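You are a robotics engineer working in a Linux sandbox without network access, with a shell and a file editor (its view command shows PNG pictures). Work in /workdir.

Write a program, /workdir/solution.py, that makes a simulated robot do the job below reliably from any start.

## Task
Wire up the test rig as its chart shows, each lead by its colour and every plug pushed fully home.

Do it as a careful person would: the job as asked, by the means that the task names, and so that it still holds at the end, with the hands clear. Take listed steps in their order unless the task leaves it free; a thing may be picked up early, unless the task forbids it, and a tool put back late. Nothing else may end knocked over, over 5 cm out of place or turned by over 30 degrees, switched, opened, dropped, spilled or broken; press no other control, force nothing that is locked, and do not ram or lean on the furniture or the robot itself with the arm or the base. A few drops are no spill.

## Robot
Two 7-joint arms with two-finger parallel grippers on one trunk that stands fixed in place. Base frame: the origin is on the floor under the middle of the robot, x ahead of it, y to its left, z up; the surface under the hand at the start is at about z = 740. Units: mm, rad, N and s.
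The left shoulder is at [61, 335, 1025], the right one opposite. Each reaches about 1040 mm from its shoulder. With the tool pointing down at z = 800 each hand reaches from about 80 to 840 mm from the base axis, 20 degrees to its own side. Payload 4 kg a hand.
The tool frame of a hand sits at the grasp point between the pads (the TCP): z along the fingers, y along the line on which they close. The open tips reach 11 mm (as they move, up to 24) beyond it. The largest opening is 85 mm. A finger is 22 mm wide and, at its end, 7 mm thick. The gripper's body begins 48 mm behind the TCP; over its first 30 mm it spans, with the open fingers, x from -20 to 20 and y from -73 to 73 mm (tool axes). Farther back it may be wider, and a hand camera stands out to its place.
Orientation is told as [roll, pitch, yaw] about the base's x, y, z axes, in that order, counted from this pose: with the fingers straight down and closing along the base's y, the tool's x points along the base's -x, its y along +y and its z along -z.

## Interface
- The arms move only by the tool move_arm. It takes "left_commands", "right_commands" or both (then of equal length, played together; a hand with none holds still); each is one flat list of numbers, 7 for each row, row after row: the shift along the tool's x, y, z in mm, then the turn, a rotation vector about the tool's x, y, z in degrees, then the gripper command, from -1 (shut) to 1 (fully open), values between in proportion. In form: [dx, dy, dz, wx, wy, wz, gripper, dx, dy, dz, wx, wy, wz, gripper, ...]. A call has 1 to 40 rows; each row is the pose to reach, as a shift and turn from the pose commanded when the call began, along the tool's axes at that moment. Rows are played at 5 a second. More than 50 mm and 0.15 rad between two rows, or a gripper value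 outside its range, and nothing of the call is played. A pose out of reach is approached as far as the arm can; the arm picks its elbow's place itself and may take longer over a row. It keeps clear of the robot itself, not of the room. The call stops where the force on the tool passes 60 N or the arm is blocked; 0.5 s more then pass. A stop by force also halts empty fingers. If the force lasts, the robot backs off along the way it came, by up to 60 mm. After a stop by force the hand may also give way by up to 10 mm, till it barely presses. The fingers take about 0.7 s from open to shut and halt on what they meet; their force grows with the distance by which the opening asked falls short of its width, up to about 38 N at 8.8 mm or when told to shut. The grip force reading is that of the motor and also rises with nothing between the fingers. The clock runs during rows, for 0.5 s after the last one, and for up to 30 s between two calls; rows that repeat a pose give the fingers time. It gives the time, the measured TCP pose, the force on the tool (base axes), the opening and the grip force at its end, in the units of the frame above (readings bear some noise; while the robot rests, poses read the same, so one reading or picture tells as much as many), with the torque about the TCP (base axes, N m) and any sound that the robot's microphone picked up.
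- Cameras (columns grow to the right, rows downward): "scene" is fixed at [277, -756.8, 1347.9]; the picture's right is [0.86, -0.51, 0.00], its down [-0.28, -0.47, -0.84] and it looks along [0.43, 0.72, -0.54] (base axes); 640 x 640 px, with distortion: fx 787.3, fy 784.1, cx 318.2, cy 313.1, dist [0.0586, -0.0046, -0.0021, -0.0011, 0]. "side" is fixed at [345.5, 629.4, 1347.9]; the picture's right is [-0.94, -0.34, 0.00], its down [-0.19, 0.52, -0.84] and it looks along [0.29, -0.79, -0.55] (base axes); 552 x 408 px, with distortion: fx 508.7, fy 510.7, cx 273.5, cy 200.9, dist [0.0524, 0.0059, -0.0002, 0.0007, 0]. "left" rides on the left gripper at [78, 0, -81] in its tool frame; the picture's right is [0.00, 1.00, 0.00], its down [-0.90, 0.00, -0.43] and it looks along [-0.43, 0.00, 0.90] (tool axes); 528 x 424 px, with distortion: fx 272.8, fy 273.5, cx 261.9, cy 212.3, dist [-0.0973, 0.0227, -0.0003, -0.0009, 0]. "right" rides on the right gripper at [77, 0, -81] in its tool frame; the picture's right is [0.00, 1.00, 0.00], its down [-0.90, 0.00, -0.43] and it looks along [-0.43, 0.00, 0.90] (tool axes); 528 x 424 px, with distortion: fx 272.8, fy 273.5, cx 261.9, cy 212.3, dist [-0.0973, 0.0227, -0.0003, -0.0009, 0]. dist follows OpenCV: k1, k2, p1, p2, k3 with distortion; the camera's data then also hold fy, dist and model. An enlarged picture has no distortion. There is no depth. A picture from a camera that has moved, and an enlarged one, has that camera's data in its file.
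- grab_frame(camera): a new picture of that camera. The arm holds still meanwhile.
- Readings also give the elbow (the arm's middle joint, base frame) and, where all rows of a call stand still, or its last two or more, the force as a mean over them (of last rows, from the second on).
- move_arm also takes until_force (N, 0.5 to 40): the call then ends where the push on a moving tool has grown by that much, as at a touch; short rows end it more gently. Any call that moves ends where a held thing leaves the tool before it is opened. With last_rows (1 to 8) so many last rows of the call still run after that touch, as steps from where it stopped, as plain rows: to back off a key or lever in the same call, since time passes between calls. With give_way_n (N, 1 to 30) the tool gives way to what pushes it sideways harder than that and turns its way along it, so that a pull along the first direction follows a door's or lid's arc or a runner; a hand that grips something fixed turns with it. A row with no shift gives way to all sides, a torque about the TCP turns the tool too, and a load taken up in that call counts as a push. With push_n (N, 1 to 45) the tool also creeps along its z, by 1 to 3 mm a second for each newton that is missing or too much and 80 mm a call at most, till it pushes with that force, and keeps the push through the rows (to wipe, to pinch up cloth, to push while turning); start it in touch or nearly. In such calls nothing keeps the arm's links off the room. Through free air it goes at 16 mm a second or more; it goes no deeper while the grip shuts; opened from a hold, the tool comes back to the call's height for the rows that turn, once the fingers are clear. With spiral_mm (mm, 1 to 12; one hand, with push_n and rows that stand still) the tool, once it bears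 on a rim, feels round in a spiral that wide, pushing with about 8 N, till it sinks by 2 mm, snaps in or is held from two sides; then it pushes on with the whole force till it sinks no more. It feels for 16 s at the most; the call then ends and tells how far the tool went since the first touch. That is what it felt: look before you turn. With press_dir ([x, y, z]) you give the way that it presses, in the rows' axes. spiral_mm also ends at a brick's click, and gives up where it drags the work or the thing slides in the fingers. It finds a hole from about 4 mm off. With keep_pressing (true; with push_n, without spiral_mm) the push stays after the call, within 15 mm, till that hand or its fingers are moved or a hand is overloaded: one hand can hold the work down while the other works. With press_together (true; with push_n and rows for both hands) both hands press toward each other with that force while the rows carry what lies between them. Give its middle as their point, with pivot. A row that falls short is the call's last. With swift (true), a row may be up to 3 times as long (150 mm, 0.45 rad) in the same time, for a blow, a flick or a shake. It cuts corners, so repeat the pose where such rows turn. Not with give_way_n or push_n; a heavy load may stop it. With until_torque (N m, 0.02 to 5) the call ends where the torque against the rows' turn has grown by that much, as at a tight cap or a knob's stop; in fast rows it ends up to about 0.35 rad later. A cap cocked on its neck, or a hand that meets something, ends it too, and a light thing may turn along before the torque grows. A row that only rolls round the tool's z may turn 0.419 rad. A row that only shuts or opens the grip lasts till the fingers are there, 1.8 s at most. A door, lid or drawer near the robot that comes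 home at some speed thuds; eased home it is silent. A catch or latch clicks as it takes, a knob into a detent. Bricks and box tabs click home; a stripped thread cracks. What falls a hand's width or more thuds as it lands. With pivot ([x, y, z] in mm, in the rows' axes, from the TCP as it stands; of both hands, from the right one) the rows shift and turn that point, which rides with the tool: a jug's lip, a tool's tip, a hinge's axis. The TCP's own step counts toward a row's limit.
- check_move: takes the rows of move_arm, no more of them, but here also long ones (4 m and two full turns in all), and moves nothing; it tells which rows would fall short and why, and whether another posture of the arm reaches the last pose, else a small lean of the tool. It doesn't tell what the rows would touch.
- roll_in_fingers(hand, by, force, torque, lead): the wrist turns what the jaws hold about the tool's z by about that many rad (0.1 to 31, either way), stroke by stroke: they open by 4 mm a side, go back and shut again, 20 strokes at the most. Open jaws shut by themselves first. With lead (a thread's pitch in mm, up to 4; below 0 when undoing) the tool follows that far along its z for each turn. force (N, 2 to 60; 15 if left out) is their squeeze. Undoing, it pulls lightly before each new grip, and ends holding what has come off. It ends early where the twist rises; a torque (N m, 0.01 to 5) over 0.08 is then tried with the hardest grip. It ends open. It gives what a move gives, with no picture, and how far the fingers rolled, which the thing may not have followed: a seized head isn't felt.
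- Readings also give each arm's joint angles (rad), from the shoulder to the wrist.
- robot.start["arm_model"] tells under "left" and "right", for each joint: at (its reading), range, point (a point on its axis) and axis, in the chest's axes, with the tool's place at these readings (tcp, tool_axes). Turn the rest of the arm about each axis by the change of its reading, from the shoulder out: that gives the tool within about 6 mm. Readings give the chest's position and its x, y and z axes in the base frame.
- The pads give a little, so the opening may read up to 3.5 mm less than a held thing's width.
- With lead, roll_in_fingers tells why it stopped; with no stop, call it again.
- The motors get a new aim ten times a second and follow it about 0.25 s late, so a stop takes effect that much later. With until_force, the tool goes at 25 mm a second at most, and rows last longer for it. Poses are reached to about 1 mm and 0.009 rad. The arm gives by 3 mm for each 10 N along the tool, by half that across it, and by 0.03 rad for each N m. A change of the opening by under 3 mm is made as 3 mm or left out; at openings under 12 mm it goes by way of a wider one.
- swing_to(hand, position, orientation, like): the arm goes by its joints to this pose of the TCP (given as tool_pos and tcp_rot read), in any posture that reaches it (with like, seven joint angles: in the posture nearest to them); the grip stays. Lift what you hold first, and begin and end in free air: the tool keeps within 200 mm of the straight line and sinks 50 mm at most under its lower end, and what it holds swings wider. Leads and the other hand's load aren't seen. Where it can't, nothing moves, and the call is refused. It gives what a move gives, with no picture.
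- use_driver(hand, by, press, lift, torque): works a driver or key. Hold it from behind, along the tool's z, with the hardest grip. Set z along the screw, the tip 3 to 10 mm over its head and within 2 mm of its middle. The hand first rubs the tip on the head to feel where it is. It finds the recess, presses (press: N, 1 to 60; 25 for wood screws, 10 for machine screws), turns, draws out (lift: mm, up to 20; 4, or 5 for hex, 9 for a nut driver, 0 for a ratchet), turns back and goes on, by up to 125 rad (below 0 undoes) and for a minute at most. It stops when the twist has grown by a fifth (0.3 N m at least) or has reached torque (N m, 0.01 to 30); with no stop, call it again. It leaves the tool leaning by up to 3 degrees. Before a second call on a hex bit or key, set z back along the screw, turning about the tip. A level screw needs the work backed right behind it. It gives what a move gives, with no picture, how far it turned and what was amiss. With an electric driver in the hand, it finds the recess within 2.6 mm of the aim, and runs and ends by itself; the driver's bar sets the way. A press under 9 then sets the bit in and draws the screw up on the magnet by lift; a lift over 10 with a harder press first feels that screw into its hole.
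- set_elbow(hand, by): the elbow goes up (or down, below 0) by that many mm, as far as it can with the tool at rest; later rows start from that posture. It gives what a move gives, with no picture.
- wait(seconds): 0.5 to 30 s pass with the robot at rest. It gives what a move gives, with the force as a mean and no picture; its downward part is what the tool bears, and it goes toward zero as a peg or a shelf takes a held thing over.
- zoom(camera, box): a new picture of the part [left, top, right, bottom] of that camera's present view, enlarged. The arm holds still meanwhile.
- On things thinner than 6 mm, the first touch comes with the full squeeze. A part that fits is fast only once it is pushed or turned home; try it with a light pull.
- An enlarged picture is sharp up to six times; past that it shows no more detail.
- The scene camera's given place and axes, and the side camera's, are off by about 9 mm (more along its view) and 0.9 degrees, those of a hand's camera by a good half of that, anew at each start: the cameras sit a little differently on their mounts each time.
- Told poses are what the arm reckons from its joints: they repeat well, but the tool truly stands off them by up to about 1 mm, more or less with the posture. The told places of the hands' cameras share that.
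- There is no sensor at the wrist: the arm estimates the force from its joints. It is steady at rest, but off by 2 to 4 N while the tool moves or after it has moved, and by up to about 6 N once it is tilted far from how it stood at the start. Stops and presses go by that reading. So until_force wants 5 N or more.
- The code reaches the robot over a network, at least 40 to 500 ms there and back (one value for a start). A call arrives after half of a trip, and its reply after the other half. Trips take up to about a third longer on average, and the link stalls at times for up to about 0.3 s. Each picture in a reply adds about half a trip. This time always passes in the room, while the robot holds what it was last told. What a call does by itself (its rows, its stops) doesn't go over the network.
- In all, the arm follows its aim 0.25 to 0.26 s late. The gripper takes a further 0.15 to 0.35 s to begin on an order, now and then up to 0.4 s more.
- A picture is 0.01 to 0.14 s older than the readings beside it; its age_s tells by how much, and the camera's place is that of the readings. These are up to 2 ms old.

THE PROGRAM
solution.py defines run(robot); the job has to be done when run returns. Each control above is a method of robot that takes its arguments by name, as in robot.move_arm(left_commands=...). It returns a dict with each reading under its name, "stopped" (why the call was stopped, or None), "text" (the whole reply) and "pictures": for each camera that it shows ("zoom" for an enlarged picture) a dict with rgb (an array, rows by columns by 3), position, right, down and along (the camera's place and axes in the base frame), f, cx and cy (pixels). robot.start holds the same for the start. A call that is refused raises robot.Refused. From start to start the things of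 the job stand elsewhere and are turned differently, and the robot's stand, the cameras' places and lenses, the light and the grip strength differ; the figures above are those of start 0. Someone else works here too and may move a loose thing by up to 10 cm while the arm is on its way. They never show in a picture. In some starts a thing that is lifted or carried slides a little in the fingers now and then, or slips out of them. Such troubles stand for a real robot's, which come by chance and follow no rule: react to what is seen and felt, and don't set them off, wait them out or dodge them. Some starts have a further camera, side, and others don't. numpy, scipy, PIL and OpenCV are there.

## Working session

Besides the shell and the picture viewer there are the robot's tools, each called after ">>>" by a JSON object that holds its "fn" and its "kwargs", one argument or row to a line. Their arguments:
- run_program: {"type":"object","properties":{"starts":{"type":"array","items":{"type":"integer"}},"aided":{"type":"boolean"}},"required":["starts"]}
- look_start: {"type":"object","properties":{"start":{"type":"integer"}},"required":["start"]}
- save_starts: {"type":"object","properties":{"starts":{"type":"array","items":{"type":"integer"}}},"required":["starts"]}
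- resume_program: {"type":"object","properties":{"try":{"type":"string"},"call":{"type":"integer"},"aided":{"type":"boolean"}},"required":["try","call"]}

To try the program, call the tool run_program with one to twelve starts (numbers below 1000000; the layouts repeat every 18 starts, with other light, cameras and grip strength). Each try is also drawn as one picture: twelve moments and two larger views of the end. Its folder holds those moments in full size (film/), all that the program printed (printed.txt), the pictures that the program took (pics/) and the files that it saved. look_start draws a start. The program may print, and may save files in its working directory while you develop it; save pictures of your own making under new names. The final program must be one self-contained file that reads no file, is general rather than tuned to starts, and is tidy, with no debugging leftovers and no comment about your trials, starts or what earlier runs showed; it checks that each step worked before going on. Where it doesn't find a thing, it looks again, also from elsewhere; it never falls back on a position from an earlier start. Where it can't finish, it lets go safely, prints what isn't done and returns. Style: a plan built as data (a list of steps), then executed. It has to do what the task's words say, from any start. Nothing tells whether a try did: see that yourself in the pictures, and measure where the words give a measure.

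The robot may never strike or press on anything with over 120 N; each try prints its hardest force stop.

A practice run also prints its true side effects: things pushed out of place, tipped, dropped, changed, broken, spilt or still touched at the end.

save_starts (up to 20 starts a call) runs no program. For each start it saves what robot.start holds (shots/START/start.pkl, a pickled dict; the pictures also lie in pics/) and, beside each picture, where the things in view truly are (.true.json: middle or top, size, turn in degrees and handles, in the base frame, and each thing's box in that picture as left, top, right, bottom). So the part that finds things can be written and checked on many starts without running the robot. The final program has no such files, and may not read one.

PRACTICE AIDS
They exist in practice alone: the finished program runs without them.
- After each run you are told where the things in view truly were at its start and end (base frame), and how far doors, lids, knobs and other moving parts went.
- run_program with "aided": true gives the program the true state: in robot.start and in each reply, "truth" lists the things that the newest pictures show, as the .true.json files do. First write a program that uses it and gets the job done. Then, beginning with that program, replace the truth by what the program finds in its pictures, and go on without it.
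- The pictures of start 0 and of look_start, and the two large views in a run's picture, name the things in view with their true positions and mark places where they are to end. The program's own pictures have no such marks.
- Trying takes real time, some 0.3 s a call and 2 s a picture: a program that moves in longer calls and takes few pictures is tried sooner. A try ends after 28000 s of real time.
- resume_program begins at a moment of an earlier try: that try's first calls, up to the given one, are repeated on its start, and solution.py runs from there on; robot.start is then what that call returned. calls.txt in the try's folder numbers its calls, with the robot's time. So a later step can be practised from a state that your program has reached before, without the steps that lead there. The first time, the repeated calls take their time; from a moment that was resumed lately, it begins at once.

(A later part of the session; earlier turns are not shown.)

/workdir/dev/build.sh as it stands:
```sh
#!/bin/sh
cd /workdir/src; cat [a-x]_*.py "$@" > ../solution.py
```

>>> {"fn": "run_program", "kwargs": {
  "starts": [3011,3029,3047,3065,3083,3101,3013,3031,3049,3001,3002,3003]
}}

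```text
start 3011: the program ran to its end; ended at 523 s after 444 calls; force stops 0; side effects: none; picture: runs/049_start3011/film.png
truly, at the start (base frame, mm): blue lead middle [850.0, -382.0, 743.0]; blue plug middle [794.0, -328.0, 745.0], turned 31.0 degrees; blue plug middle [830.0, -306.0, 745.0], turned 31.0 degrees; yellow lead middle [506.0, -247.0, 743.0]; yellow plug middle [531.0, -173.0, 745.0], turned -34.0 degrees; yellow plug middle [566.0, -196.0, 745.0], turned -33.0 degrees; orange lead middle [439.0, -256.0, 743.0]; orange plug middle [435.0, -178.0, 745.0], turned -13.0 degrees; orange plug middle [476.0, -187.0, 745.0], turned -13.0 degrees; green lead middle [655.0, 231.0, 743.0]; green plug middle [674.0, 166.0, 743.0], turned 37.0 degrees; green plug middle [704.0, 172.0, 743.0], turned 28.0 degrees; purple lead middle [613.0, 205.0, 743.0]; purple plug middle [591.0, 135.0, 743.0], turned -1.0 degrees; purple plug middle [630.0, 133.0, 744.0], turned -4.0 degrees
truly, at the end (base frame, mm): blue lead middle [695.0, -132.0, 880.0]; blue plug middle [693.0, -184.0, 824.0], turned 16.0 degrees; blue plug middle [693.0, -95.0, 794.0], turned 56.0 degrees; yellow lead middle [665.0, -131.0, 880.0]; yellow plug middle [665.0, -184.0, 824.0], turned 9.0 degrees; yellow plug middle [665.0, -95.0, 794.0], turned 58.0 degrees; orange lead middle [640.0, -132.0, 880.0]; orange plug middle [637.0, -184.0, 823.0], turned 4.0 degrees; orange plug middle [637.0, -95.0, 794.0], turned 53.0 degrees; green lead middle [679.0, 39.0, 848.0]; green plug middle [705.0, 72.0, 808.0], turned -91.0 degrees; green plug middle [630.0, 56.0, 778.0], turned -89.0 degrees; purple lead middle [656.0, 6.0, 849.0]; purple plug middle [630.0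, 26.0, 778.0], turned -90.0 degrees; purple plug middle [643.0, -41.0, 794.0], turned -90.0 degrees; motor heatsink middle [560.0, 450.0, 749.0], turned -90.0 degrees
done: all leads are plugged in as the chart shows
SETBACKS
  1
  315s pickup: the green lead is in the way of the purple one
HOME [2, 2, 2, 2, 2] lag [0.8 1.3 3. ]

start 3029: the program ran to its end; ended at 531 s after 459 calls; force stops 0; side effects: none; picture: runs/049_start3029/film.png
truly, at the start (base frame, mm): blue lead middle [850.0, -382.0, 743.0]; blue plug middle [794.0, -328.0, 745.0], turned 31.0 degrees; blue plug middle [830.0, -306.0, 745.0], turned 31.0 degrees; yellow lead middle [506.0, -247.0, 743.0]; yellow plug middle [531.0, -173.0, 745.0], turned -34.0 degrees; yellow plug middle [566.0, -196.0, 745.0], turned -33.0 degrees; orange lead middle [439.0, -256.0, 743.0]; orange plug middle [435.0, -178.0, 745.0], turned -13.0 degrees; orange plug middle [476.0, -187.0, 745.0], turned -13.0 degrees; green lead middle [655.0, 231.0, 743.0]; green plug middle [674.0, 166.0, 743.0], turned 37.0 degrees; green plug middle [704.0, 172.0, 743.0], turned 28.0 degrees; purple lead middle [613.0, 205.0, 743.0]; purple plug middle [591.0, 135.0, 743.0], turned -1.0 degrees; purple plug middle [630.0, 133.0, 744.0], turned -4.0 degrees
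truly, at the end (base frame, mm): blue lead middle [692.0, -131.0, 880.0]; blue plug middle [693.0, -184.0, 824.0], turned 9.0 degrees; blue plug middle [693.0, -95.0, 793.0], turned 58.0 degrees; yellow lead middle [668.0, -132.0, 880.0]; yellow plug middle [665.0, -184.0, 823.0], turned 13.0 degrees; yellow plug middle [665.0, -95.0, 793.0], turned 52.0 degrees; orange lead middle [639.0, -132.0, 880.0]; orange plug middle [637.0, -184.0, 824.0], turned 2.0 degrees; orange plug middle [637.0, -95.0, 793.0], turned 52.0 degrees; green lead middle [679.0, 39.0, 848.0]; green plug middle [705.0, 72.0, 808.0], turned -91.0 degrees; green plug middle [630.0, 56.0, 778.0], turned -89.0 degrees; purple lead middle [656.0, 7.0, 849.0]; purple plug middle [630.0, 26.0, 778.0], turned -90.0 degrees; purple plug middle [643.0, -41.0, 794.0], turned -90.0 degrees; motor heatsink middle [560.0, 450.0, 749.0], turned -90.0 degrees
done: all leads are plugged in as the chart shows
SETBACKS
  2
  304s pickup: the green lead is in the way of the purple one
  449s measureplugs: a purple plug has slipped from the fingers
HOME [2, 2, 2, 2, 2] lag [0.8 1.3 3. ]

start 3047: the program ran to its end; ended at 578 s after 433 calls; force stops 0; side effects: none; picture: runs/049_start3047/film.png
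truly, at the start (base frame, mm): blue lead middle [850.0, -382.0, 743.0]; blue plug middle [794.0, -328.0, 745.0], turned 31.0 degrees; blue plug middle [830.0, -306.0, 745.0], turned 31.0 degrees; yellow lead middle [506.0, -247.0, 743.0]; yellow plug middle [531.0, -173.0, 745.0], turned -34.0 degrees; yellow plug middle [566.0, -196.0, 745.0], turned -33.0 degrees; orange lead middle [439.0, -256.0, 743.0]; orange plug middle [435.0, -178.0, 745.0], turned -13.0 degrees; orange plug middle [476.0, -187.0, 745.0], turned -13.0 degrees; green lead middle [655.0, 231.0, 743.0]; green plug middle [674.0, 166.0, 743.0], turned 37.0 degrees; green plug middle [704.0, 172.0, 743.0], turned 28.0 degrees; purple lead middle [613.0, 205.0, 743.0]; purple plug middle [591.0, 135.0, 743.0], turned -1.0 degrees; purple plug middle [630.0, 133.0, 744.0], turned -4.0 degrees
truly, at the end (base frame, mm): blue lead middle [693.0, -131.0, 880.0]; blue plug middle [693.0, -183.0, 824.0], turned 10.0 degrees; blue plug middle [693.0, -95.0, 793.0], turned 57.0 degrees; yellow lead middle [666.0, -131.0, 880.0]; yellow plug middle [665.0, -184.0, 823.0], turned 9.0 degrees; yellow plug middle [665.0, -95.0, 793.0], turned 58.0 degrees; orange lead middle [640.0, -132.0, 880.0]; orange plug middle [637.0, -184.0, 823.0], turned 4.0 degrees; orange plug middle [637.0, -95.0, 793.0], turned 52.0 degrees; green lead middle [680.0, 38.0, 847.0]; green plug middle [705.0, 72.0, 808.0], turned -90.0 degrees; green plug middle [630.0, 56.0, 778.0], turned -89.0 degrees; purple lead middle [657.0, 7.0, 849.0]; purple plug middle [630.0, 27.0, 778.0], turned -90.0 degrees; purple plug middle [643.0, -41.0, 794.0], turned -90.0 degrees; motor heatsink middle [560.0, 450.0, 749.0], turned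 -90.0 degrees
done: all leads are plugged in as the chart shows
SETBACKS
  1
  350s pickup: the green lead is in the way of the purple one
HOME [2, 2, 2, 2, 2] lag [0.7 1.2 2.3]

start 3065: the program ran to its end; ended at 707 s after 594 calls; force stops 0; side effects: none; picture: runs/049_start3065/film.png
truly, at the start (base frame, mm): blue lead middle [850.0, -382.0, 743.0]; blue plug middle [794.0, -328.0, 745.0], turned 31.0 degrees; blue plug middle [830.0, -307.0, 745.0], turned 31.0 degrees; yellow lead middle [506.0, -247.0, 743.0]; yellow plug middle [531.0, -173.0, 745.0], turned -34.0 degrees; yellow plug middle [566.0, -196.0, 745.0], turned -34.0 degrees; orange lead middle [439.0, -256.0, 743.0]; orange plug middle [435.0, -178.0, 745.0], turned -13.0 degrees; orange plug middle [476.0, -187.0, 745.0], turned -13.0 degrees; green lead middle [655.0, 231.0, 743.0]; green plug middle [674.0, 166.0, 743.0], turned 37.0 degrees; green plug middle [704.0, 172.0, 743.0], turned 28.0 degrees; purple lead middle [613.0, 205.0, 743.0]; purple plug middle [591.0, 135.0, 743.0], turned -1.0 degrees; purple plug middle [630.0, 133.0, 744.0], turned -4.0 degrees
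truly, at the end (base frame, mm): blue lead middle [693.0, -132.0, 880.0]; blue plug middle [693.0, -184.0, 823.0], turned 6.0 degrees; blue plug middle [693.0, -95.0, 793.0], turned 55.0 degrees; yellow lead middle [666.0, -132.0, 880.0]; yellow plug middle [665.0, -184.0, 824.0], turned 9.0 degrees; yellow plug middle [665.0, -95.0, 794.0], turned 57.0 degrees; orange lead middle [639.0, -132.0, 880.0]; orange plug middle [637.0, -184.0, 823.0], turned -1.0 degrees; orange plug middle [637.0, -95.0, 793.0], turned 51.0 degrees; green lead middle [698.0, 54.0, 820.0]; green plug middle [705.0, 72.0, 808.0], turned -89.0 degrees; green plug middle [630.0, 56.0, 778.0], turned 89.0 degrees; purple lead middle [661.0, 8.0, 844.0]; purple plug middle [630.0, 26.0, 778.0], turned -89.0 degrees; purple plug middle [643.0, -41.0, 794.0], turned -92.0 degrees; motor heatsink middle [560.0, 450.0, 749.0], turned -90.0 degrees
done: all leads are plugged in as the chart shows
SETBACKS
  6
  309s pickup: the green lead is in the way of the purple one
  365s measureplugs: the green plug sits badly in the right hand
  392s takesecond: the hands would touch
  430s takesecond: the green plug does not come to rest
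  500s measureplugs: the green plug sits badly in the right hand
  631s measureplugs: a purple plug has slipped from the fingers
HOME [2, 2, 2, 2, 2] lag [0.8 1.2 2.1]

start 3083: the program ran to its end; ended at 479 s after 431 calls; force stops 0; side effects: none; picture: runs/049_start3083/film.png
truly, at the start (base frame, mm): blue lead middle [850.0, -382.0, 743.0]; blue plug middle [794.0, -328.0, 745.0], turned 31.0 degrees; blue plug middle [830.0, -306.0, 745.0], turned 31.0 degrees; yellow lead middle [506.0, -247.0, 743.0]; yellow plug middle [531.0, -173.0, 745.0], turned -34.0 degrees; yellow plug middle [566.0, -196.0, 745.0], turned -33.0 degrees; orange lead middle [439.0, -256.0, 743.0]; orange plug middle [435.0, -178.0, 745.0], turned -13.0 degrees; orange plug middle [476.0, -187.0, 745.0], turned -13.0 degrees; green lead middle [655.0, 231.0, 743.0]; green plug middle [674.0, 166.0, 743.0], turned 37.0 degrees; green plug middle [704.0, 172.0, 743.0], turned 28.0 degrees; purple lead middle [613.0, 205.0, 743.0]; purple plug middle [591.0, 135.0, 743.0], turned -1.0 degrees; purple plug middle [630.0, 133.0, 744.0], turned -4.0 degrees
truly, at the end (base frame, mm): blue lead middle [694.0, -131.0, 880.0]; blue plug middle [693.0, -184.0, 824.0], turned 16.0 degrees; blue plug middle [693.0, -95.0, 793.0], turned 56.0 degrees; yellow lead middle [666.0, -131.0, 880.0]; yellow plug middle [665.0, -184.0, 823.0], turned 20.0 degrees; yellow plug middle [665.0, -95.0, 793.0], turned 61.0 degrees; orange lead middle [639.0, -131.0, 880.0]; orange plug middle [637.0, -184.0, 824.0], turned 4.0 degrees; orange plug middle [637.0, -95.0, 794.0], turned 53.0 degrees; green lead middle [681.0, 38.0, 847.0]; green plug middle [705.0, 73.0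, 808.0], turned -90.0 degrees; green plug middle [630.0, 56.0, 778.0], turned -90.0 degrees; purple lead middle [658.0, 6.0, 848.0]; purple plug middle [630.0, 26.0, 778.0], turned -90.0 degrees; purple plug middle [643.0, -41.0, 794.0], turned -91.0 degrees; motor heatsink middle [560.0, 450.0, 749.0], turned -90.0 degrees
done: all leads are plugged in as the chart shows
SETBACKS
  1
  280s pickup: the green lead is in the way of the purple one
HOME [2, 2, 2, 2, 2] lag [0.8 1.2 2.4]

start 3101: the program ran to its end; ended at 486 s after 441 calls; force stops 0; side effects: none; picture: runs/049_start3101/film.png
truly, at the start (base frame, mm): blue lead middle [850.0, -382.0, 743.0]; blue plug middle [794.0, -328.0, 745.0], turned 31.0 degrees; blue plug middle [830.0, -306.0, 745.0], turned 31.0 degrees; yellow lead middle [506.0, -247.0, 743.0]; yellow plug middle [531.0, -173.0, 745.0], turned -34.0 degrees; yellow plug middle [566.0, -196.0, 745.0], turned -33.0 degrees; orange lead middle [439.0, -256.0, 743.0]; orange plug middle [435.0, -178.0, 745.0], turned -13.0 degrees; orange plug middle [476.0, -187.0, 745.0], turned -13.0 degrees; green lead middle [655.0, 231.0, 743.0]; green plug middle [674.0, 166.0, 743.0], turned 37.0 degrees; green plug middle [704.0, 172.0, 743.0], turned 28.0 degrees; purple lead middle [613.0, 205.0, 743.0]; purple plug middle [591.0, 135.0, 743.0], turned -1.0 degrees; purple plug middle [630.0, 133.0, 744.0], turned -4.0 degrees
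truly, at the end (base frame, mm): blue lead middle [693.0, -131.0, 880.0]; blue plug middle [693.0, -184.0, 823.0], turned 9.0 degrees; blue plug middle [693.0, -95.0, 794.0], turned 60.0 degrees; yellow lead middle [667.0, -131.0, 880.0]; yellow plug middle [665.0, -184.0, 824.0], turned 18.0 degrees; yellow plug middle [665.0, -95.0, 794.0], turned 56.0 degrees; orange lead middle [641.0, -132.0, 880.0]; orange plug middle [637.0, -184.0, 824.0], turned 14.0 degrees; orange plug middle [637.0, -95.0, 794.0], turned 53.0 degrees; green lead middle [679.0, 39.0, 849.0]; green plug middle [705.0, 72.0, 808.0], turned -91.0 degrees; green plug middle [630.0, 56.0, 778.0], turned -89.0 degrees; purple lead middle [655.0, 7.0, 849.0]; purple plug middle [630.0, 26.0, 778.0], turned -90.0 degrees; purple plug middle [643.0, -41.0, 794.0], turned -90.0 degrees; rear wing middle [649.0, 455.0, 751.0], turned 0.0 degrees
done: all leads are plugged in as the chart shows
SETBACKS
  1
  293s pickup: the green lead is in the way of the purple one
HOME [2, 2, 2, 2, 2] lag [0.8 1.3 2.7]

start 3013: the program ran to its end; ended at 508 s after 469 calls; force stops 0; side effects: none; picture: runs/049_start3013/film.png
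truly, at the start (base frame, mm): blue lead middle [752.0, -362.0, 743.0]; blue plug middle [753.0, -284.0, 745.0], turned -16.0 degrees; blue plug middle [793.0, -295.0, 745.0], turned -16.0 degrees; yellow lead middle [492.0, -306.0, 743.0]; yellow plug middle [471.0, -231.0, 745.0], turned 0.0 degrees; yellow plug middle [513.0, -231.0, 745.0], turned 1.0 degrees; orange lead middle [492.0, -378.0, 745.0]; orange plug middle [452.0, -310.0, 745.0], turned 16.0 degrees; orange plug middle [494.0, -300.0, 745.0], turned 13.0 degrees; green lead middle [639.0, 254.0, 742.0]; green plug middle [635.0, 180.0, 743.0], turned 14.0 degrees; green plug middle [675.0, 190.0, 743.0], turned 14.0 degrees; purple lead middle [410.0, 143.0, 742.0]; purple plug middle [429.0, 71.0, 743.0], turned 31.0 degrees; purple plug middle [465.0, 93.0, 743.0], turned 31.0 degrees; motor heatsink middle [510.0, 450.0, 749.0], turned -90.0 degrees
truly, at the end (base frame, mm): blue lead middle [645.0, -131.0, 880.0]; blue plug middle [643.0, -184.0, 823.0], turned 17.0 degrees; blue plug middle [643.0, -95.0, 793.0], turned 57.0 degrees; yellow lead middle [616.0, -131.0, 880.0]; yellow plug middle [615.0, -184.0, 824.0], turned 4.0 degrees; yellow plug middle [615.0, -95.0, 793.0], turned 55.0 degrees; orange lead middle [590.0, -131.0, 880.0]; orange plug middle [587.0, -183.0, 824.0], turned 16.0 degrees; orange plug middle [587.0, -95.0, 794.0], turned 57.0 degrees; green lead middle [626.0, 41.0, 851.0]; green plug middle [655.0, 72.0, 808.0], turned -90.0 degrees; green plug middle [580.0, 56.0, 778.0], turned -90.0 degrees; purple lead middle [611.0, 7.0, 845.0]; purple plug middle [580.0, 26.0, 778.0], turned -90.0 degrees; purple plug middle [593.0, -41.0, 794.0], turned -90.0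 degrees; motor heatsink middle [510.0, 450.0, 749.0], turned -90.0 degrees
done: all leads are plugged in as the chart shows
SETBACKS
  1
  110s pickup: the orange lead is in the way of the yellow one
HOME [2, 2, 2, 2, 2] lag [0.7 1.3 2.5]

start 3031: the program ran to its end; ended at 562 s after 463 calls; force stops 0; side effects: none; picture: runs/049_start3031/film.png
truly, at the start (base frame, mm): blue lead middle [752.0, -362.0, 743.0]; blue plug middle [753.0, -284.0, 745.0], turned -16.0 degrees; blue plug middle [793.0, -295.0, 745.0], turned -16.0 degrees; yellow lead middle [492.0, -306.0, 743.0]; yellow plug middle [471.0, -231.0, 745.0], turned 0.0 degrees; yellow plug middle [513.0, -231.0, 745.0], turned 1.0 degrees; orange lead middle [492.0, -378.0, 745.0]; orange plug middle [452.0, -310.0, 745.0], turned 16.0 degrees; orange plug middle [494.0, -300.0, 745.0], turned 13.0 degrees; green lead middle [639.0, 254.0, 742.0]; green plug middle [635.0, 180.0, 743.0], turned 14.0 degrees; green plug middle [675.0, 190.0, 743.0], turned 14.0 degrees; purple lead middle [410.0, 143.0, 742.0]; purple plug middle [429.0, 71.0, 743.0], turned 31.0 degrees; purple plug middle [465.0, 93.0, 743.0], turned 31.0 degrees
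truly, at the end (base frame, mm): blue lead middle [645.0, -131.0, 880.0]; blue plug middle [643.0, -184.0, 824.0], turned 17.0 degrees; blue plug middle [643.0, -95.0, 794.0], turned 57.0 degrees; yellow lead middle [617.0, -131.0, 880.0]; yellow plug middle [615.0, -184.0, 824.0], turned 3.0 degrees; yellow plug middle [615.0, -95.0, 793.0], turned 55.0 degrees; orange lead middle [589.0, -131.0, 880.0]; orange plug middle [587.0, -184.0, 824.0], turned 10.0 degrees; orange plug middle [587.0, -95.0, 794.0], turned 60.0 degrees; green lead middle [626.0, 40.0, 851.0]; green plug middle [655.0, 72.0, 808.0], turned -90.0 degrees; green plug middle [580.0, 56.0, 778.0], turned -89.0 degrees; purple lead middle [611.0, 7.0, 845.0]; purple plug middle [580.0, 26.0, 778.0], turned -89.0 degrees; purple plug middle [593.0, -41.0, 794.0], turned -90.0 degrees; motor heatsink middle [510.0, 450.0, 749.0], turned -90.0 degrees
done: all leads are plugged in as the chart shows
SETBACKS
  1
  125s pickup: the orange lead is in the way of the yellow one
HOME [2, 2, 2, 2, 2] lag [0.8 1.4 2.8]

start 3049: the program ran to its end; ended at 533 s after 488 calls; force stops 0; side effects: none; picture: runs/049_start3049/film.png
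truly, at the start (base frame, mm): blue lead middle [752.0, -362.0, 743.0]; blue plug middle [753.0, -284.0, 745.0], turned -16.0 degrees; blue plug middle [793.0, -295.0, 745.0], turned -16.0 degrees; yellow lead middle [492.0, -306.0, 743.0]; yellow plug middle [471.0, -231.0, 745.0], turned 0.0 degrees; yellow plug middle [513.0, -231.0, 745.0], turned 1.0 degrees; orange lead middle [492.0, -378.0, 745.0]; orange plug middle [452.0, -310.0, 745.0], turned 16.0 degrees; orange plug middle [494.0, -300.0, 745.0], turned 13.0 degrees; green lead middle [639.0, 254.0, 742.0]; green plug middle [635.0, 180.0, 743.0], turned 14.0 degrees; green plug middle [675.0, 190.0, 743.0], turned 14.0 degrees; purple lead middle [410.0, 143.0, 742.0]; purple plug middle [429.0, 71.0, 743.0], turned 31.0 degrees; purple plug middle [465.0, 93.0, 743.0], turned 31.0 degrees
truly, at the end (base frame, mm): blue lead middle [645.0, -131.0, 880.0]; blue plug middle [643.0, -184.0, 824.0], turned 17.0 degrees; blue plug middle [643.0, -95.0, 793.0], turned 59.0 degrees; yellow lead middle [618.0, -132.0, 880.0]; yellow plug middle [615.0, -184.0, 824.0], turned 13.0 degrees; yellow plug middle [615.0, -95.0, 793.0], turned 54.0 degrees; orange lead middle [587.0, -133.0, 880.0]; orange plug middle [587.0, -95.0, 794.0], turned 39.0 degrees; orange plug middle [587.0, -184.0, 823.0], turned -45.0 degrees; green lead middle [626.0, 41.0, 851.0]; green plug middle [655.0, 72.0, 808.0], turned -91.0 degrees; green plug middle [580.0, 56.0, 778.0], turned -90.0 degrees; purple lead middle [610.0, 6.0, 846.0]; purple plug middle [580.0, 27.0, 778.0], turned -89.0 degrees; purple plug middle [593.0, -41.0, 794.0], turned -90.0 degrees; motor heatsink middle [510.0, 450.0, 749.0], turned -90.0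 degrees
done: all leads are plugged in as the chart shows
SETBACKS
  1
  103s pickup: the orange lead is in the way of the yellow one
HOME [2, 2, 2, 2, 2] lag [0.7 1.2 2.6]

start 3001: the program ran to its end; ended at 496 s after 450 calls; force stops 0; side effects: none; picture: runs/049_start3001/film.png
truly, at the start (base frame, mm): blue lead middle [804.0, -363.0, 743.0]; blue plug middle [779.0, -289.0, 745.0], turned 3.0 degrees; blue plug middle [821.0, -287.0, 745.0], turned 4.0 degrees; yellow lead middle [717.0, -407.0, 743.0]; yellow plug middle [698.0, -331.0, 745.0], turned -2.0 degrees; yellow plug middle [740.0, -333.0, 745.0], turned -1.0 degrees; orange lead middle [623.0, -260.0, 755.0]; orange plug middle [575.0, -204.0, 746.0], turned 29.0 degrees; orange plug middle [611.0, -183.0, 746.0], turned 29.0 degrees; green lead middle [797.0, 219.0, 742.0]; green plug middle [743.0, 167.0, 743.0], turned -29.0 degrees; green plug middle [780.0, 146.0, 743.0], turned -29.0 degrees; purple lead middle [575.0, 140.0, 742.0]; purple plug middle [583.0, 66.0, 743.0], turned 22.0 degrees; purple plug middle [620.0, 82.0, 743.0], turned 21.0 degrees
truly, at the end (base frame, mm): blue lead middle [746.0, -131.0, 880.0]; blue plug middle [743.0, -184.0, 824.0], turned 17.0 degrees; blue plug middle [743.0, -95.0, 793.0], turned 57.0 degrees; yellow lead middle [716.0, -131.0, 880.0]; yellow plug middle [715.0, -184.0, 823.0], turned 17.0 degrees; yellow plug middle [715.0, -95.0, 794.0], turned 55.0 degrees; orange lead middle [669.0, -133.0, 877.0]; orange plug middle [687.0, -184.0, 824.0], turned 45.0 degrees; orange plug middle [687.0, -95.0, 794.0], turned 60.0 degrees; green lead middle [725.0, 40.0, 851.0]; green plug middle [755.0, 72.0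, 808.0], turned -89.0 degrees; green plug middle [680.0, 56.0, 778.0], turned -90.0 degrees; purple lead middle [711.0, 6.0, 845.0]; purple plug middle [680.0, 26.0, 778.0], turned -89.0 degrees; purple plug middle [693.0, -41.0, 794.0], turned -90.0 degrees; motor heatsink middle [610.0, 450.0, 749.0], turned -90.0 degrees
done: all leads are plugged in as the chart shows
SETBACKS
  0
HOME [2, 2, 2, 2, 2] lag [0.7 1.2 1.7]

start 3002: the program ran to its end; ended at 537 s after 428 calls; force stops 0; side effects: none; picture: runs/049_start3002/film.png
truly, at the start (base frame, mm): blue lead middle [743.0, -455.0, 743.0]; blue plug middle [713.0, -383.0, 745.0], turned 7.0 degrees; blue plug middle [755.0, -378.0, 745.0], turned 7.0 degrees; yellow lead middle [617.0, -448.0, 743.0]; yellow plug middle [614.0, -370.0, 745.0], turned -14.0 degrees; yellow plug middle [655.0, -380.0, 745.0], turned -14.0 degrees; orange lead middle [440.0, -334.0, 743.0]; orange plug middle [396.0, -269.0, 745.0], turned 18.0 degrees; orange plug middle [436.0, -255.0, 745.0], turned 18.0 degrees; green lead middle [735.0, 127.0, 742.0]; green plug middle [679.0, 79.0, 743.0], turned -32.0 degrees; green plug middle [715.0, 56.0, 743.0], turned -32.0 degrees; purple lead middle [445.0, 74.0, 742.0]; purple plug middle [461.0, 1.0, 743.0], turned 28.0 degrees; purple plug middle [498.0, 21.0, 743.0], turned 28.0 degrees; motor heatsink middle [510.0, 400.0, 749.0], turned -90.0 degrees
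truly, at the end (base frame, mm): blue lead middle [646.0, -181.0, 880.0]; blue plug middle [643.0, -234.0, 823.0], turned 14.0 degrees; blue plug middle [643.0, -145.0, 794.0], turned 56.0 degrees; yellow lead middle [616.0, -181.0, 880.0]; yellow plug middle [615.0, -234.0, 824.0], turned 8.0 degrees; yellow plug middle [615.0, -145.0, 794.0], turned 58.0 degrees; orange lead middle [589.0, -181.0, 880.0]; orange plug middle [587.0, -233.0, 824.0], turned 6.0 degrees; orange plug middle [587.0, -145.0, 794.0], turned 55.0 degrees; green lead middle [626.0, -8.0, 852.0]; green plug middle [655.0, 23.0, 808.0], turned -90.0 degrees; green plug middle [580.0, 6.0, 778.0], turned -89.0 degrees; purple lead middle [611.0, -43.0, 846.0]; purple plug middle [580.0, -24.0, 778.0], turned -89.0 degrees; purple plug middle [593.0, -91.0, 794.0], turned -91.0 degrees; rear wing middle [599.0, 405.0, 751.0], turned 0.0 degrees
done: all leads are plugged in as the chart shows
SETBACKS
  0
HOME [2, 2, 2, 2, 2] lag [0.8 1.3 3.3]

start 3003: the program ran to its end; ended at 443 s after 415 calls; force stops 0; side effects: none; picture: runs/049_start3003/film.png
truly, at the start (base frame, mm): blue lead middle [749.0, -351.0, 743.0]; blue plug middle [721.0, -278.0, 745.0], turned 5.0 degrees; blue plug middle [763.0, -274.0, 745.0], turned 5.0 degrees; yellow lead middle [629.0, -308.0, 743.0]; yellow plug middle [639.0, -230.0, 745.0], turned -23.0 degrees; yellow plug middle [678.0, -246.0, 745.0], turned -22.0 degrees; orange lead middle [484.0, -258.0, 743.0]; orange plug middle [480.0, -180.0, 745.0], turned -13.0 degrees; orange plug middle [521.0, -189.0, 745.0], turned -13.0 degrees; green lead middle [750.0, 272.0, 742.0]; green plug middle [724.0, 203.0,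 743.0], turned -4.0 degrees; green plug middle [766.0, 200.0, 743.0], turned -4.0 degrees; purple lead middle [586.0, 307.0, 742.0]; purple plug middle [547.0, 244.0, 743.0], turned -16.0 degrees; purple plug middle [588.0, 232.0, 743.0], turned -16.0 degrees
truly, at the end (base frame, mm): blue lead middle [696.0, -81.0, 880.0]; blue plug middle [693.0, -134.0, 823.0], turned 18.0 degrees; blue plug middle [693.0, -45.0, 794.0], turned 57.0 degrees; yellow lead middle [667.0, -81.0, 880.0]; yellow plug middle [665.0, -134.0, 823.0], turned 18.0 degrees; yellow plug middle [665.0, -45.0, 794.0], turned 60.0 degrees; orange lead middle [641.0, -82.0, 880.0]; orange plug middle [637.0, -134.0, 823.0], turned 13.0 degrees; orange plug middle [637.0, -45.0, 794.0], turned 52.0 degrees; green lead middle [678.0, 90.0, 849.0]; green plug middle [705.0, 123.0, 808.0], turned -91.0 degrees; green plug middle [630.0, 106.0, 778.0], turned -90.0 degrees; purple lead middle [663.0, 57.0, 844.0]; purple plug middle [630.0, 77.0, 778.0], turned -90.0 degrees; purple plug middle [643.0, 9.0, 794.0], turned -90.0 degrees; motor heatsink middle [560.0, 500.0, 749.0], turned -90.0 degrees
done: all leads are plugged in as the chart shows
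SETBACKS
  0
HOME [2, 2, 2, 2, 2] lag [0.7 1.2 2.3]
```

```bash
cd /workdir && sh dev/build.sh && cp solution.py dev/final_050.py && awk 'length>122' solution.py | wc -l && cat src/a_base.py
```

```text
0
"""Wire up the test rig as its chart shows, with two hands and their cameras.

Units are mm, N and degrees. A pose is a 4 x 4 matrix in the base frame.
"""
from collections import Counter

import cv2
import numpy as np
from scipy.ndimage import binary_fill_holes, distance_transform_edt, gaussian_filter1d
from scipy.optimize import least_squares
from scipy.sparse import coo_matrix
from scipy.sparse.csgraph import dijkstra
from scipy.spatial import cKDTree
from scipy.spatial.transform import Rotation

# --------------------------------------------------------------------------
# What the robot and the parts are like
# --------------------------------------------------------------------------

HANDS = ("left", "right")
OTHER = {"left": "right", "right": "left"}
SIDE = {"left": 1.0, "right": -1.0}
TABLE_Z = 740.0
UP = np.array([0.0, 0.0, 1.0])

PAD_CORNER = np.array([11.0, 0.0, 24.0])  # tool frame, on the camera's side
POSTURE = (-0.4, 0.9, -1.65, 1.45, 1.0, 1.6, 2.1)  # joint angles: elbow out, fingers down
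LENS = np.array([77.5, 0.0, -81.0])  # tool frame
LENS_AXES = np.array([[0, 1, 0], [-0.902, 0, -0.431], [-0.431, 0, 0.902]])
LENS_F, LENS_CENTRE, LENS_SIZE = 273.0, np.array([262.0, 212.0]), np.array([528, 424])

# Balls (x, y, z, radius) that cover a hand with its fingers nearly shut.
HAND_BALLS = np.array(
    [(0, side * y, z, radius) for side in (1, -1) for y, z, radius in
     ((8, 13, 15), (12, -8, 16), (24, -30, 22), (37, -52, 22), (47, -72, 22), (22, -90, 25))]
    + [(0, 0, -65, 25), (0, 0, -125, 42), (0, 0, -165, 42), (0, 0, -210, 42), (0, 0, -260, 48), (0, 0, -310, 55),
       (78, 0, -98, 22), (52, 0, -115, 15), (62, 28, -158, 26), (62, -28, -158, 26), (-42, 0, -107, 28)], float)
SHOULDER, WRIST = np.array([61.0, 335.0, 1025.0]), np.array([0.0, 0.0, -310.0])

# The rig's frame lies in the controller's socket B: x to the rear, y to the left.
SOCKETS = {
    "motor A": (28.1, -89.3, 29.8),
    "motor B": (0.1, -89.3, 29.8),
    "motor C": (-27.9, -89.3, 29.8),
    "controller A": (28.0, 0.0, 0.0),
    "controller B": (0.0, 0.0, 0.0),
    "controller C": (-28.0, 0.0, 0.0),
    "controller RX": (-22.1, 54.3, 0.0),
    "receiver CH2": (-35.2, 121.6, -15.9),
    "receiver CH1": (-35.2, 151.7, -15.9),
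    "servo IN": (40.0, 167.7, 14.2),
}
SLOTS = ("controller RX", "receiver CH2", "receiver CH1", "servo IN")
RIG_HEIGHT = 49.2  # of the rig's frame over the table
BOARD_Z = -39.0
BOARD_X, BOARD_Y = (-80.0, 70.0), (-135.0, 195.0)

# Hue, its spread, and the saturation from which a pixel counts.
COLOURS = {
    "blue": (224.0, 14.0, 0.38),
    "yellow": (47.0, 7.0, 0.52),
    "orange": (20.0, 6.5, 0.56),
    "green": (140.0, 26.0, 0.32),
    "purple": (266.0, 17.0, 0.32),
}
WOOD = (32.0, 7.0, 0.36)
BRASS = (31.0, 12.0, 0.42)

SNAP, POP = "snap", "pop"  # the sounds of a plug that goes home and of one that comes out


class Trouble(Exception):
    """A step did not do what it should."""


# --------------------------------------------------------------------------
# Geometry
# --------------------------------------------------------------------------

def pose(rotation=None, position=(0, 0, 0)):
    result = np.eye(4)
    if rotation is not None:
        result[:3, :3] = rotation
    result[:3, 3] = position
    return result


def turn(axis, degrees):
    return Rotation.from_euler(axis, degrees, degrees=True).as_matrix()


def spin(vector):
    return Rotation.from_rotvec(vector).as_matrix()


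def spin_of(rotation):
    return Rotation.from_matrix(rotation).as_rotvec()


def carry(frame, points):
    """Points given in a frame, told in the frame's parent."""
    return np.asarray(points, float) @ frame[:3, :3].T + frame[:3, 3]


def inverse(frame):
    return pose(frame[:3, :3].T, -frame[:3, :3].T @ frame[:3, 3])


def shifted(frame, shift):
    return pose(frame[:3, :3], frame[:3, 3] + shift)


def backed(tool, distance):
    return shifted(tool, -distance * tool[:3, 2])


def about(point, yaw):
    """A turn about the upright line through a point."""
    return pose(turn("z", yaw), point - turn("z", yaw) @ point)


def between(first, second, share):
    step = spin_of(first[:3, :3].T @ second[:3, :3])
    return pose(first[:3, :3] @ spin(share * step), first[:3, 3] + share * (second[:3, 3] - first[:3, 3]))


def unit(vector):
    return vector / np.linalg.norm(vector, axis=-1, keepdims=True)


def heading(vector):
    return np.degrees(np.arctan2(vector[1], vector[0]))


def wrap(angle, period=360.0):
    return (angle + period / 2) % period - period / 2


def angle_between(first, second):
    """The turn from one pose to another."""
    return np.degrees(np.arccos(np.clip(((first[:3, :3] * second[:3, :3]).sum() - 1) / 2, -1, 1)))


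def grid(*axes):
    return np.stack(np.meshgrid(*axes, indexing="ij"), -1).astype(float)


def aim(yaw, lean=0.0, roll=0.0):
    """Fingers down and turned by yaw; the wrist leans to the camera's side and rolls to the right."""
    return turn("z", yaw) @ turn("x", roll) @ turn("y", -lean) @ np.diag([-1.0, 1.0, -1.0])


def tool_at(rotation, point, offset=PAD_CORNER):
    """The tool pose that brings a point of the tool to a point of the room."""
    return pose(rotation, np.asarray(point, float) - rotation @ offset)


def tool_seeing(rotation, point, distance, angle=10.0):
    """The tool pose whose camera has a point that far off, clear of the fingers."""
    sight = np.array([-np.sin(np.radians(angle)), 0.0, np.cos(np.radians(angle))])
    return tool_at(rotation, point, LENS + distance * sight)


def hands_gap(first, second):
    """The room between two hands at these tool poses."""
    centres = carry(first, HAND_BALLS[:, :3])[:, None] - carry(second, HAND_BALLS[:, :3])
    return (np.linalg.norm(centres, axis=-1) - HAND_BALLS[:, 3, None] - HAND_BALLS[:, 3]).min()


def strides(now, goal, step, swing):
    """How many steps of that many mm and degrees lead from poses to poses, both given by hand."""
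    need = max(max(np.linalg.norm((goal[hand] - now[hand])[:3, 3]) / step, angle_between(now[hand], goal[hand]) / swing)
               for hand in goal)
    return int(np.ceil(need - 1e-3))


def passing_gap(now, goal):
    """The least room between the hands on the straight way from poses to poses."""
    return min(hands_gap(*(between(now[hand], goal[hand], share) for hand in HANDS))
               for share in np.linspace(0, 1, strides(now, goal, 20.0, 5.0) + 1))


def detours(now, goal):
    """Poses at which the hands may pause to get past each other, the plainest first."""
    for apart in (0, 20, 40, 65):
        for shares in ((0.5, 0.5), (0, 1), (1, 0), (0, 0.5), (0.5, 0), (0, 0), (1, 1)):
            left, right = (between(now[hand], goal[hand], share) for hand, share in zip(HANDS, shares))
            away = apart * unit((carry(left, [0, 0, -100]) - carry(right, [0, 0, -100])) * [1, 1, 0])
            yield {"left": shifted(left, away), "right": shifted(right, -away)}


def shoulder(hand):
    return SHOULDER * [1, SIDE[hand], 1]


def stretch(hand, tool):
    """How far the wrist is from the shoulder."""
    return np.linalg.norm(carry(tool, WRIST) - shoulder(hand))


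def eased(hand, tool, least=275.0):
    """A pose, set more upright if that is needed to keep the wrist so far from the shoulder."""
    axis = unit(np.cross(UP, tool[:3, 2]) + 1e-9)
    choices = (pose(spin(axis * angle) @ tool[:3, :3], tool[:3, 3]) for angle in np.radians(np.arange(0, 41, 2)))
    return next((choice for choice in choices if stretch(hand, choice) >= least), tool)


# --------------------------------------------------------------------------
# Pictures
# --------------------------------------------------------------------------

class Camera:
    """What has been learnt of a hand's camera: its seat and its white."""

    def __init__(self):
        self.seat = np.eye(4)
        self.white = None

    def learn_white(self, rgb):
        pixels = rgb.reshape(-1, 3).astype(np.float32)
        top, low = pixels.max(1), pixels.min(1)
        pale = (top > np.percentile(top, 55)) & (low > 0.62 * top)
        self.white = np.median(pixels[pale if pale.any() else top > 0], axis=0)


class View:
    """A picture with its geometry, and the tools as they stood."""

    def __init__(self, picture, hand, camera, tools, widths):
        self.hand, self.camera, self.tools, self.widths = hand, camera, tools, widths
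        self.rgb = picture["rgb"]
        self.size = np.array(self.rgb.shape[1::-1])
        self.told = pose(np.array([picture[k] for k in ("right", "down", "along")]).T, picture["position"])
        self.focal = np.array([picture["f"], picture.get("fy", picture["f"])], float)
        self.centre = np.array([picture["cx"], picture["cy"]], float)
        self.dist = np.array(picture.get("dist", np.zeros(5)), float)
        self.cache = {}

    @property
    def frame(self):
        return self.told @ self.camera.seat

    @property
    def eye(self):
        return self.frame[:3, 3]

    def project(self, points, seat=None):
        frame = self.frame if seat is None else self.told @ seat
        local = (np.asarray(points, float) - frame[:3, 3]) @ frame[:3, :3]
        flat = local[..., :2] / np.maximum(local[..., 2:], 1e-3)
        if self.dist.any():
            square = np.minimum((flat ** 2).sum(-1, keepdims=True), 2.5)
            flat = flat * (1 + self.dist[0] * square + self.dist[1] * square ** 2)
        return self.centre + self.focal * flat

    def scale(self, point):
        """Pixels for a millimetre at a point."""
        return self.focal[0] / max((point - self.eye) @ self.frame[:3, 2], 1.0)

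    def holds(self, pixels, margin=0):
        return ((pixels >= margin) & (pixels <= self.size - 1 - margin)).all(-1)

    def hsv(self):
        if "hsv" not in self.cache:
            smooth = cv2.GaussianBlur(self.rgb.astype(np.float32), (0, 0), 1.0 if self.focal[0] > 600 else 0.6)
            self.cache["hsv"] = cv2.cvtColor((smooth + 1) / self.camera.white, cv2.COLOR_RGB2HSV)
        return self.cache["hsv"]

    def tone(self):
        """The colours on a scale where dark and light edges count about alike."""
        if "tone" not in self.cache:
            smooth = cv2.GaussianBlur(self.rgb.astype(np.float32), (0, 0), 0.9)
            self.cache["tone"] = np.sqrt((smooth + 6) / self.camera.white)
        return self.cache["tone"]

    def likeness(self, colour):
        """For each pixel, from 0 to 1, how well it fits a colour."""
        if colour not in self.cache:
            hue, spread, least = colour
            h, s, v = cv2.split(self.hsv())
            near = np.exp(-0.5 * (wrap(h - hue) / spread / 1.25) ** 4)
            self.cache[colour] = (near * ramp(s, least, 0.1) * ramp(v, 0.07, 0.04)).astype(np.float32)
        return self.cache[colour]

    def read(self, image, points):
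        """The values that an image of this view has at points of the room."""
        return sample(image, self.project(points))


def ramp(values, middle, half):
    return np.clip((values - middle + half) / (2 * half), 0.0, 1.0)


def sample(image, pixels):
    """Bilinear values at pixels of any shape; zero outside the image."""
    flat = np.clip(pixels.reshape(-1, 2), -9, 9999).astype(np.float32)
    count = len(flat)
    flat = np.vstack([flat, np.zeros((-count % 1024, 2), np.float32)]).reshape(-1, 1024, 2)
    values = cv2.remap(image, flat, None, cv2.INTER_LINEAR, borderMode=cv2.BORDER_CONSTANT)
    return values.reshape(-1, *image.shape[2:])[:count].reshape(pixels.shape[:-1] + image.shape[2:])


def disc(radius):
    size = 2 * int(round(radius)) + 1
    return cv2.getStructuringElement(cv2.MORPH_ELLIPSE, (size, size))


# --------------------------------------------------------------------------
# The arms
# --------------------------------------------------------------------------

class Arms:
    """Moves both hands by poses, and keeps their latest readings."""

    def __init__(self, robot):
        self.robot = robot
        self.readings = dict(robot.start)
        self.cameras = {hand: Camera() for hand in HANDS}
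        self.commanded = {hand: self.tool(hand) for hand in HANDS}
        self.opening = {hand: min(85.0, self.width(hand)) for hand in HANDS}
        self.heard = set()

    def tool(self, hand):
        angles = Rotation.from_euler("xyz", self.readings[hand + "_tcp_rot"]).as_matrix()
        return pose(angles @ aim(0), self.readings[hand + "_tool_pos"])

    def width(self, hand):
        return float(self.readings[hand + "_grip_width"])

    def force(self, hand):
        return np.array(self.readings[hand + "_ft_force"], float)

    def note(self, reply):
        self.readings.update(reply)
        sounds = " ".join(line for line in reply.get("text", "").splitlines() if "heard" in line)
        self.heard |= {sound for sound in (SNAP, POP) if sound in sounds}
        return reply

    def rows(self, hand, poses):
        back, numbers = inverse(self.commanded[hand]), []
        for target in poses:
            step = back @ target
            numbers += [*step[:3, 3], *np.degrees(spin_of(step[:3, :3])), self.opening[hand] / 42.5 - 1]
        return [float(number) for number in numbers]

    def play(self, tracks, **options):
        """One call: a list of poses for each hand. Returns why it stopped."""
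        commands = {hand + "_commands": self.rows(hand, track) for hand, track in tracks.items()}
        reply = self.note(self.robot.move_arm(**commands, **options))
        for hand, track in tracks.items():
            self.commanded[hand] = self.tool(hand) if reply["stopped"] else track[-1]
        return reply["stopped"]

    def tracks(self, waypoints, step):
        hands = [hand for hand in HANDS if any(hand in waypoint for waypoint in waypoints)]
        now = {hand: self.commanded[hand] for hand in hands}
        tracks = {hand: [] for hand in hands}
        for waypoint in waypoints:
            goal = {**now, **waypoint}
            count = strides(now, goal, step, 7.5) or int(waypoint is waypoints[-1])
            for hand in hands:
                tracks[hand] += [between(now[hand], goal[hand], (k + 1) / count) for k in range(count)]
            now = goal
        return tracks

    def route(self, waypoints):
        """The waypoints, with a detour wherever the hands would touch."""
        now, route = self.commanded, []
        for waypoint in waypoints:
            waypoint = {hand: eased(hand, tool) for hand, tool in waypoint.items()}
            goal = {**now, **waypoint}
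            least = min(hands_gap(*now.values()) - 2.0, hands_gap(*goal.values()) - 2.0, 4.0)
            if hands_gap(*goal.values()) < min(hands_gap(*now.values()) - 3.0, 0.0):
                raise Trouble("the hands would touch")
            if passing_gap(now, goal) < least:
                pause = next((pause for pause in detours(now, goal)
                              if passing_gap(now, pause) > least and passing_gap(pause, goal) > least), None)
                if pause is None:
                    raise Trouble("the hands can't get past each other")
                route, waypoint = route + [pause], goal
            now, route = goal, route + [waypoint]
        return route

    def move(self, *waypoints, step=40.0, rest=0):
        """Go through waypoints, each a dict of poses by hand, in free air."""
        tracks = {hand: track + track[-1:] * rest for hand, track in self.tracks(self.route(waypoints), step).items()}
        for hand in tracks:
            self.spread_elbow(hand)
        for first in range(0, len(next(iter(tracks.values()))), 40):
            stopped = self.play({hand: track[first:first + 40] for hand, track in tracks.items()})
            if not stopped and max(map(self.lag, tracks)) > 5.0:
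                stopped = self.play({hand: [self.commanded[hand]] * 2 for hand in tracks})
            short = [hand for hand in tracks if self.lag(hand) > 5.0]
            for hand in tracks:
                if (rest or short) and np.linalg.norm(self.force(hand)) < 12.0:
                    self.commanded[hand] = self.tool(hand)
            if stopped or short:
                raise Trouble(stopped or "the %s hand fell short of its aim" % short[0])

    def reaches(self, hand, *poses):
        reply = self.robot.check_move(**{hand + "_commands": self.rows(hand, poses)})
        return "would fall short" not in reply["text"]

    def swing(self, hand, target):
        """Go to a pose by the joints, into the posture that the work is done in."""
        angles = Rotation.from_matrix(target[:3, :3] @ aim(0).T).as_euler("xyz")
        self.note(self.robot.swing_to(hand=hand, position=target[:3, 3].tolist(), orientation=angles.tolist(),
                                      like=list(POSTURE)))
        self.commanded[hand] = self.tool(hand)

    def joints(self, hand):
        return np.array(self.readings[hand + "_joint angles"])

    def in_posture(self, hand):
        return (np.abs(self.joints(hand) - POSTURE) < 1.5).all()

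    def spread_elbow(self, hand):
        """Keep the elbow out to the side, where neither wrist nor shoulder flips over or runs to its end."""
        tool, elbow = self.tool(hand), np.array(self.readings[hand + "_elbow"]) - shoulder(hand)
        axis = unit(carry(tool, WRIST) - shoulder(hand))
        spoke = elbow - axis * (elbow @ axis)
        best = np.linalg.norm(spoke) * unit(UP - axis * axis[2])[2] * np.cos(np.radians(72))
        drop = min(spoke[2] - best, 280 * (1.85 - self.joints(hand)[5]))
        if drop > 55 and tool[2, 3] > TABLE_Z + 160 and self.in_posture(hand):
            self.note(self.robot.set_elbow(hand=hand, by=-float(drop)))

    def lag(self, hand):
        gap = inverse(self.commanded[hand]) @ self.tool(hand)
        return max(np.linalg.norm(gap[:3, 3]), 100 * np.linalg.norm(spin_of(gap[:3, :3])))

    def grip(self, hand, opening):
        self.opening[hand] = opening
        self.play({hand: [self.commanded[hand]] * 3})
        return self.width(hand)

    def view(self, hand, picture):
        camera = self.cameras[hand]
        if camera.white is None:
            camera.learn_white(picture["rgb"])
        return View(picture, hand, camera, {h: self.tool(h) for h in HANDS}, {h: self.width(h) for h in HANDS})

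    def look(self, hand):
        return self.view(hand, self.note(self.robot.grab_frame(camera=hand))["pictures"][hand])

    def zoom(self, hand, points, margin):
        """An enlarged picture that holds these points with a margin in mm."""
        lens = self.tool(hand) @ pose(LENS_AXES.T, LENS) @ self.cameras[hand].seat
        local = carry(inverse(lens), np.atleast_2d(points))
        depth = np.maximum(local[:, 2:], 30.0)
        pixels, pad = LENS_CENTRE + LENS_F * local[:, :2] / depth, LENS_F * margin / depth
        low, high = (pixels - pad).min(0), (pixels + pad).max(0)
        half = LENS_SIZE / 2 * np.clip(((high - low) / LENS_SIZE).max(), 1 / 6, 1.0)
        middle = np.clip((low + high) / 2, half, LENS_SIZE - half)
        box = [int(round(value)) for value in (*(middle - half), *(middle + half))]
        return self.view(hand, self.note(self.robot.zoom(camera=hand, box=box))["pictures"]["zoom"])
```

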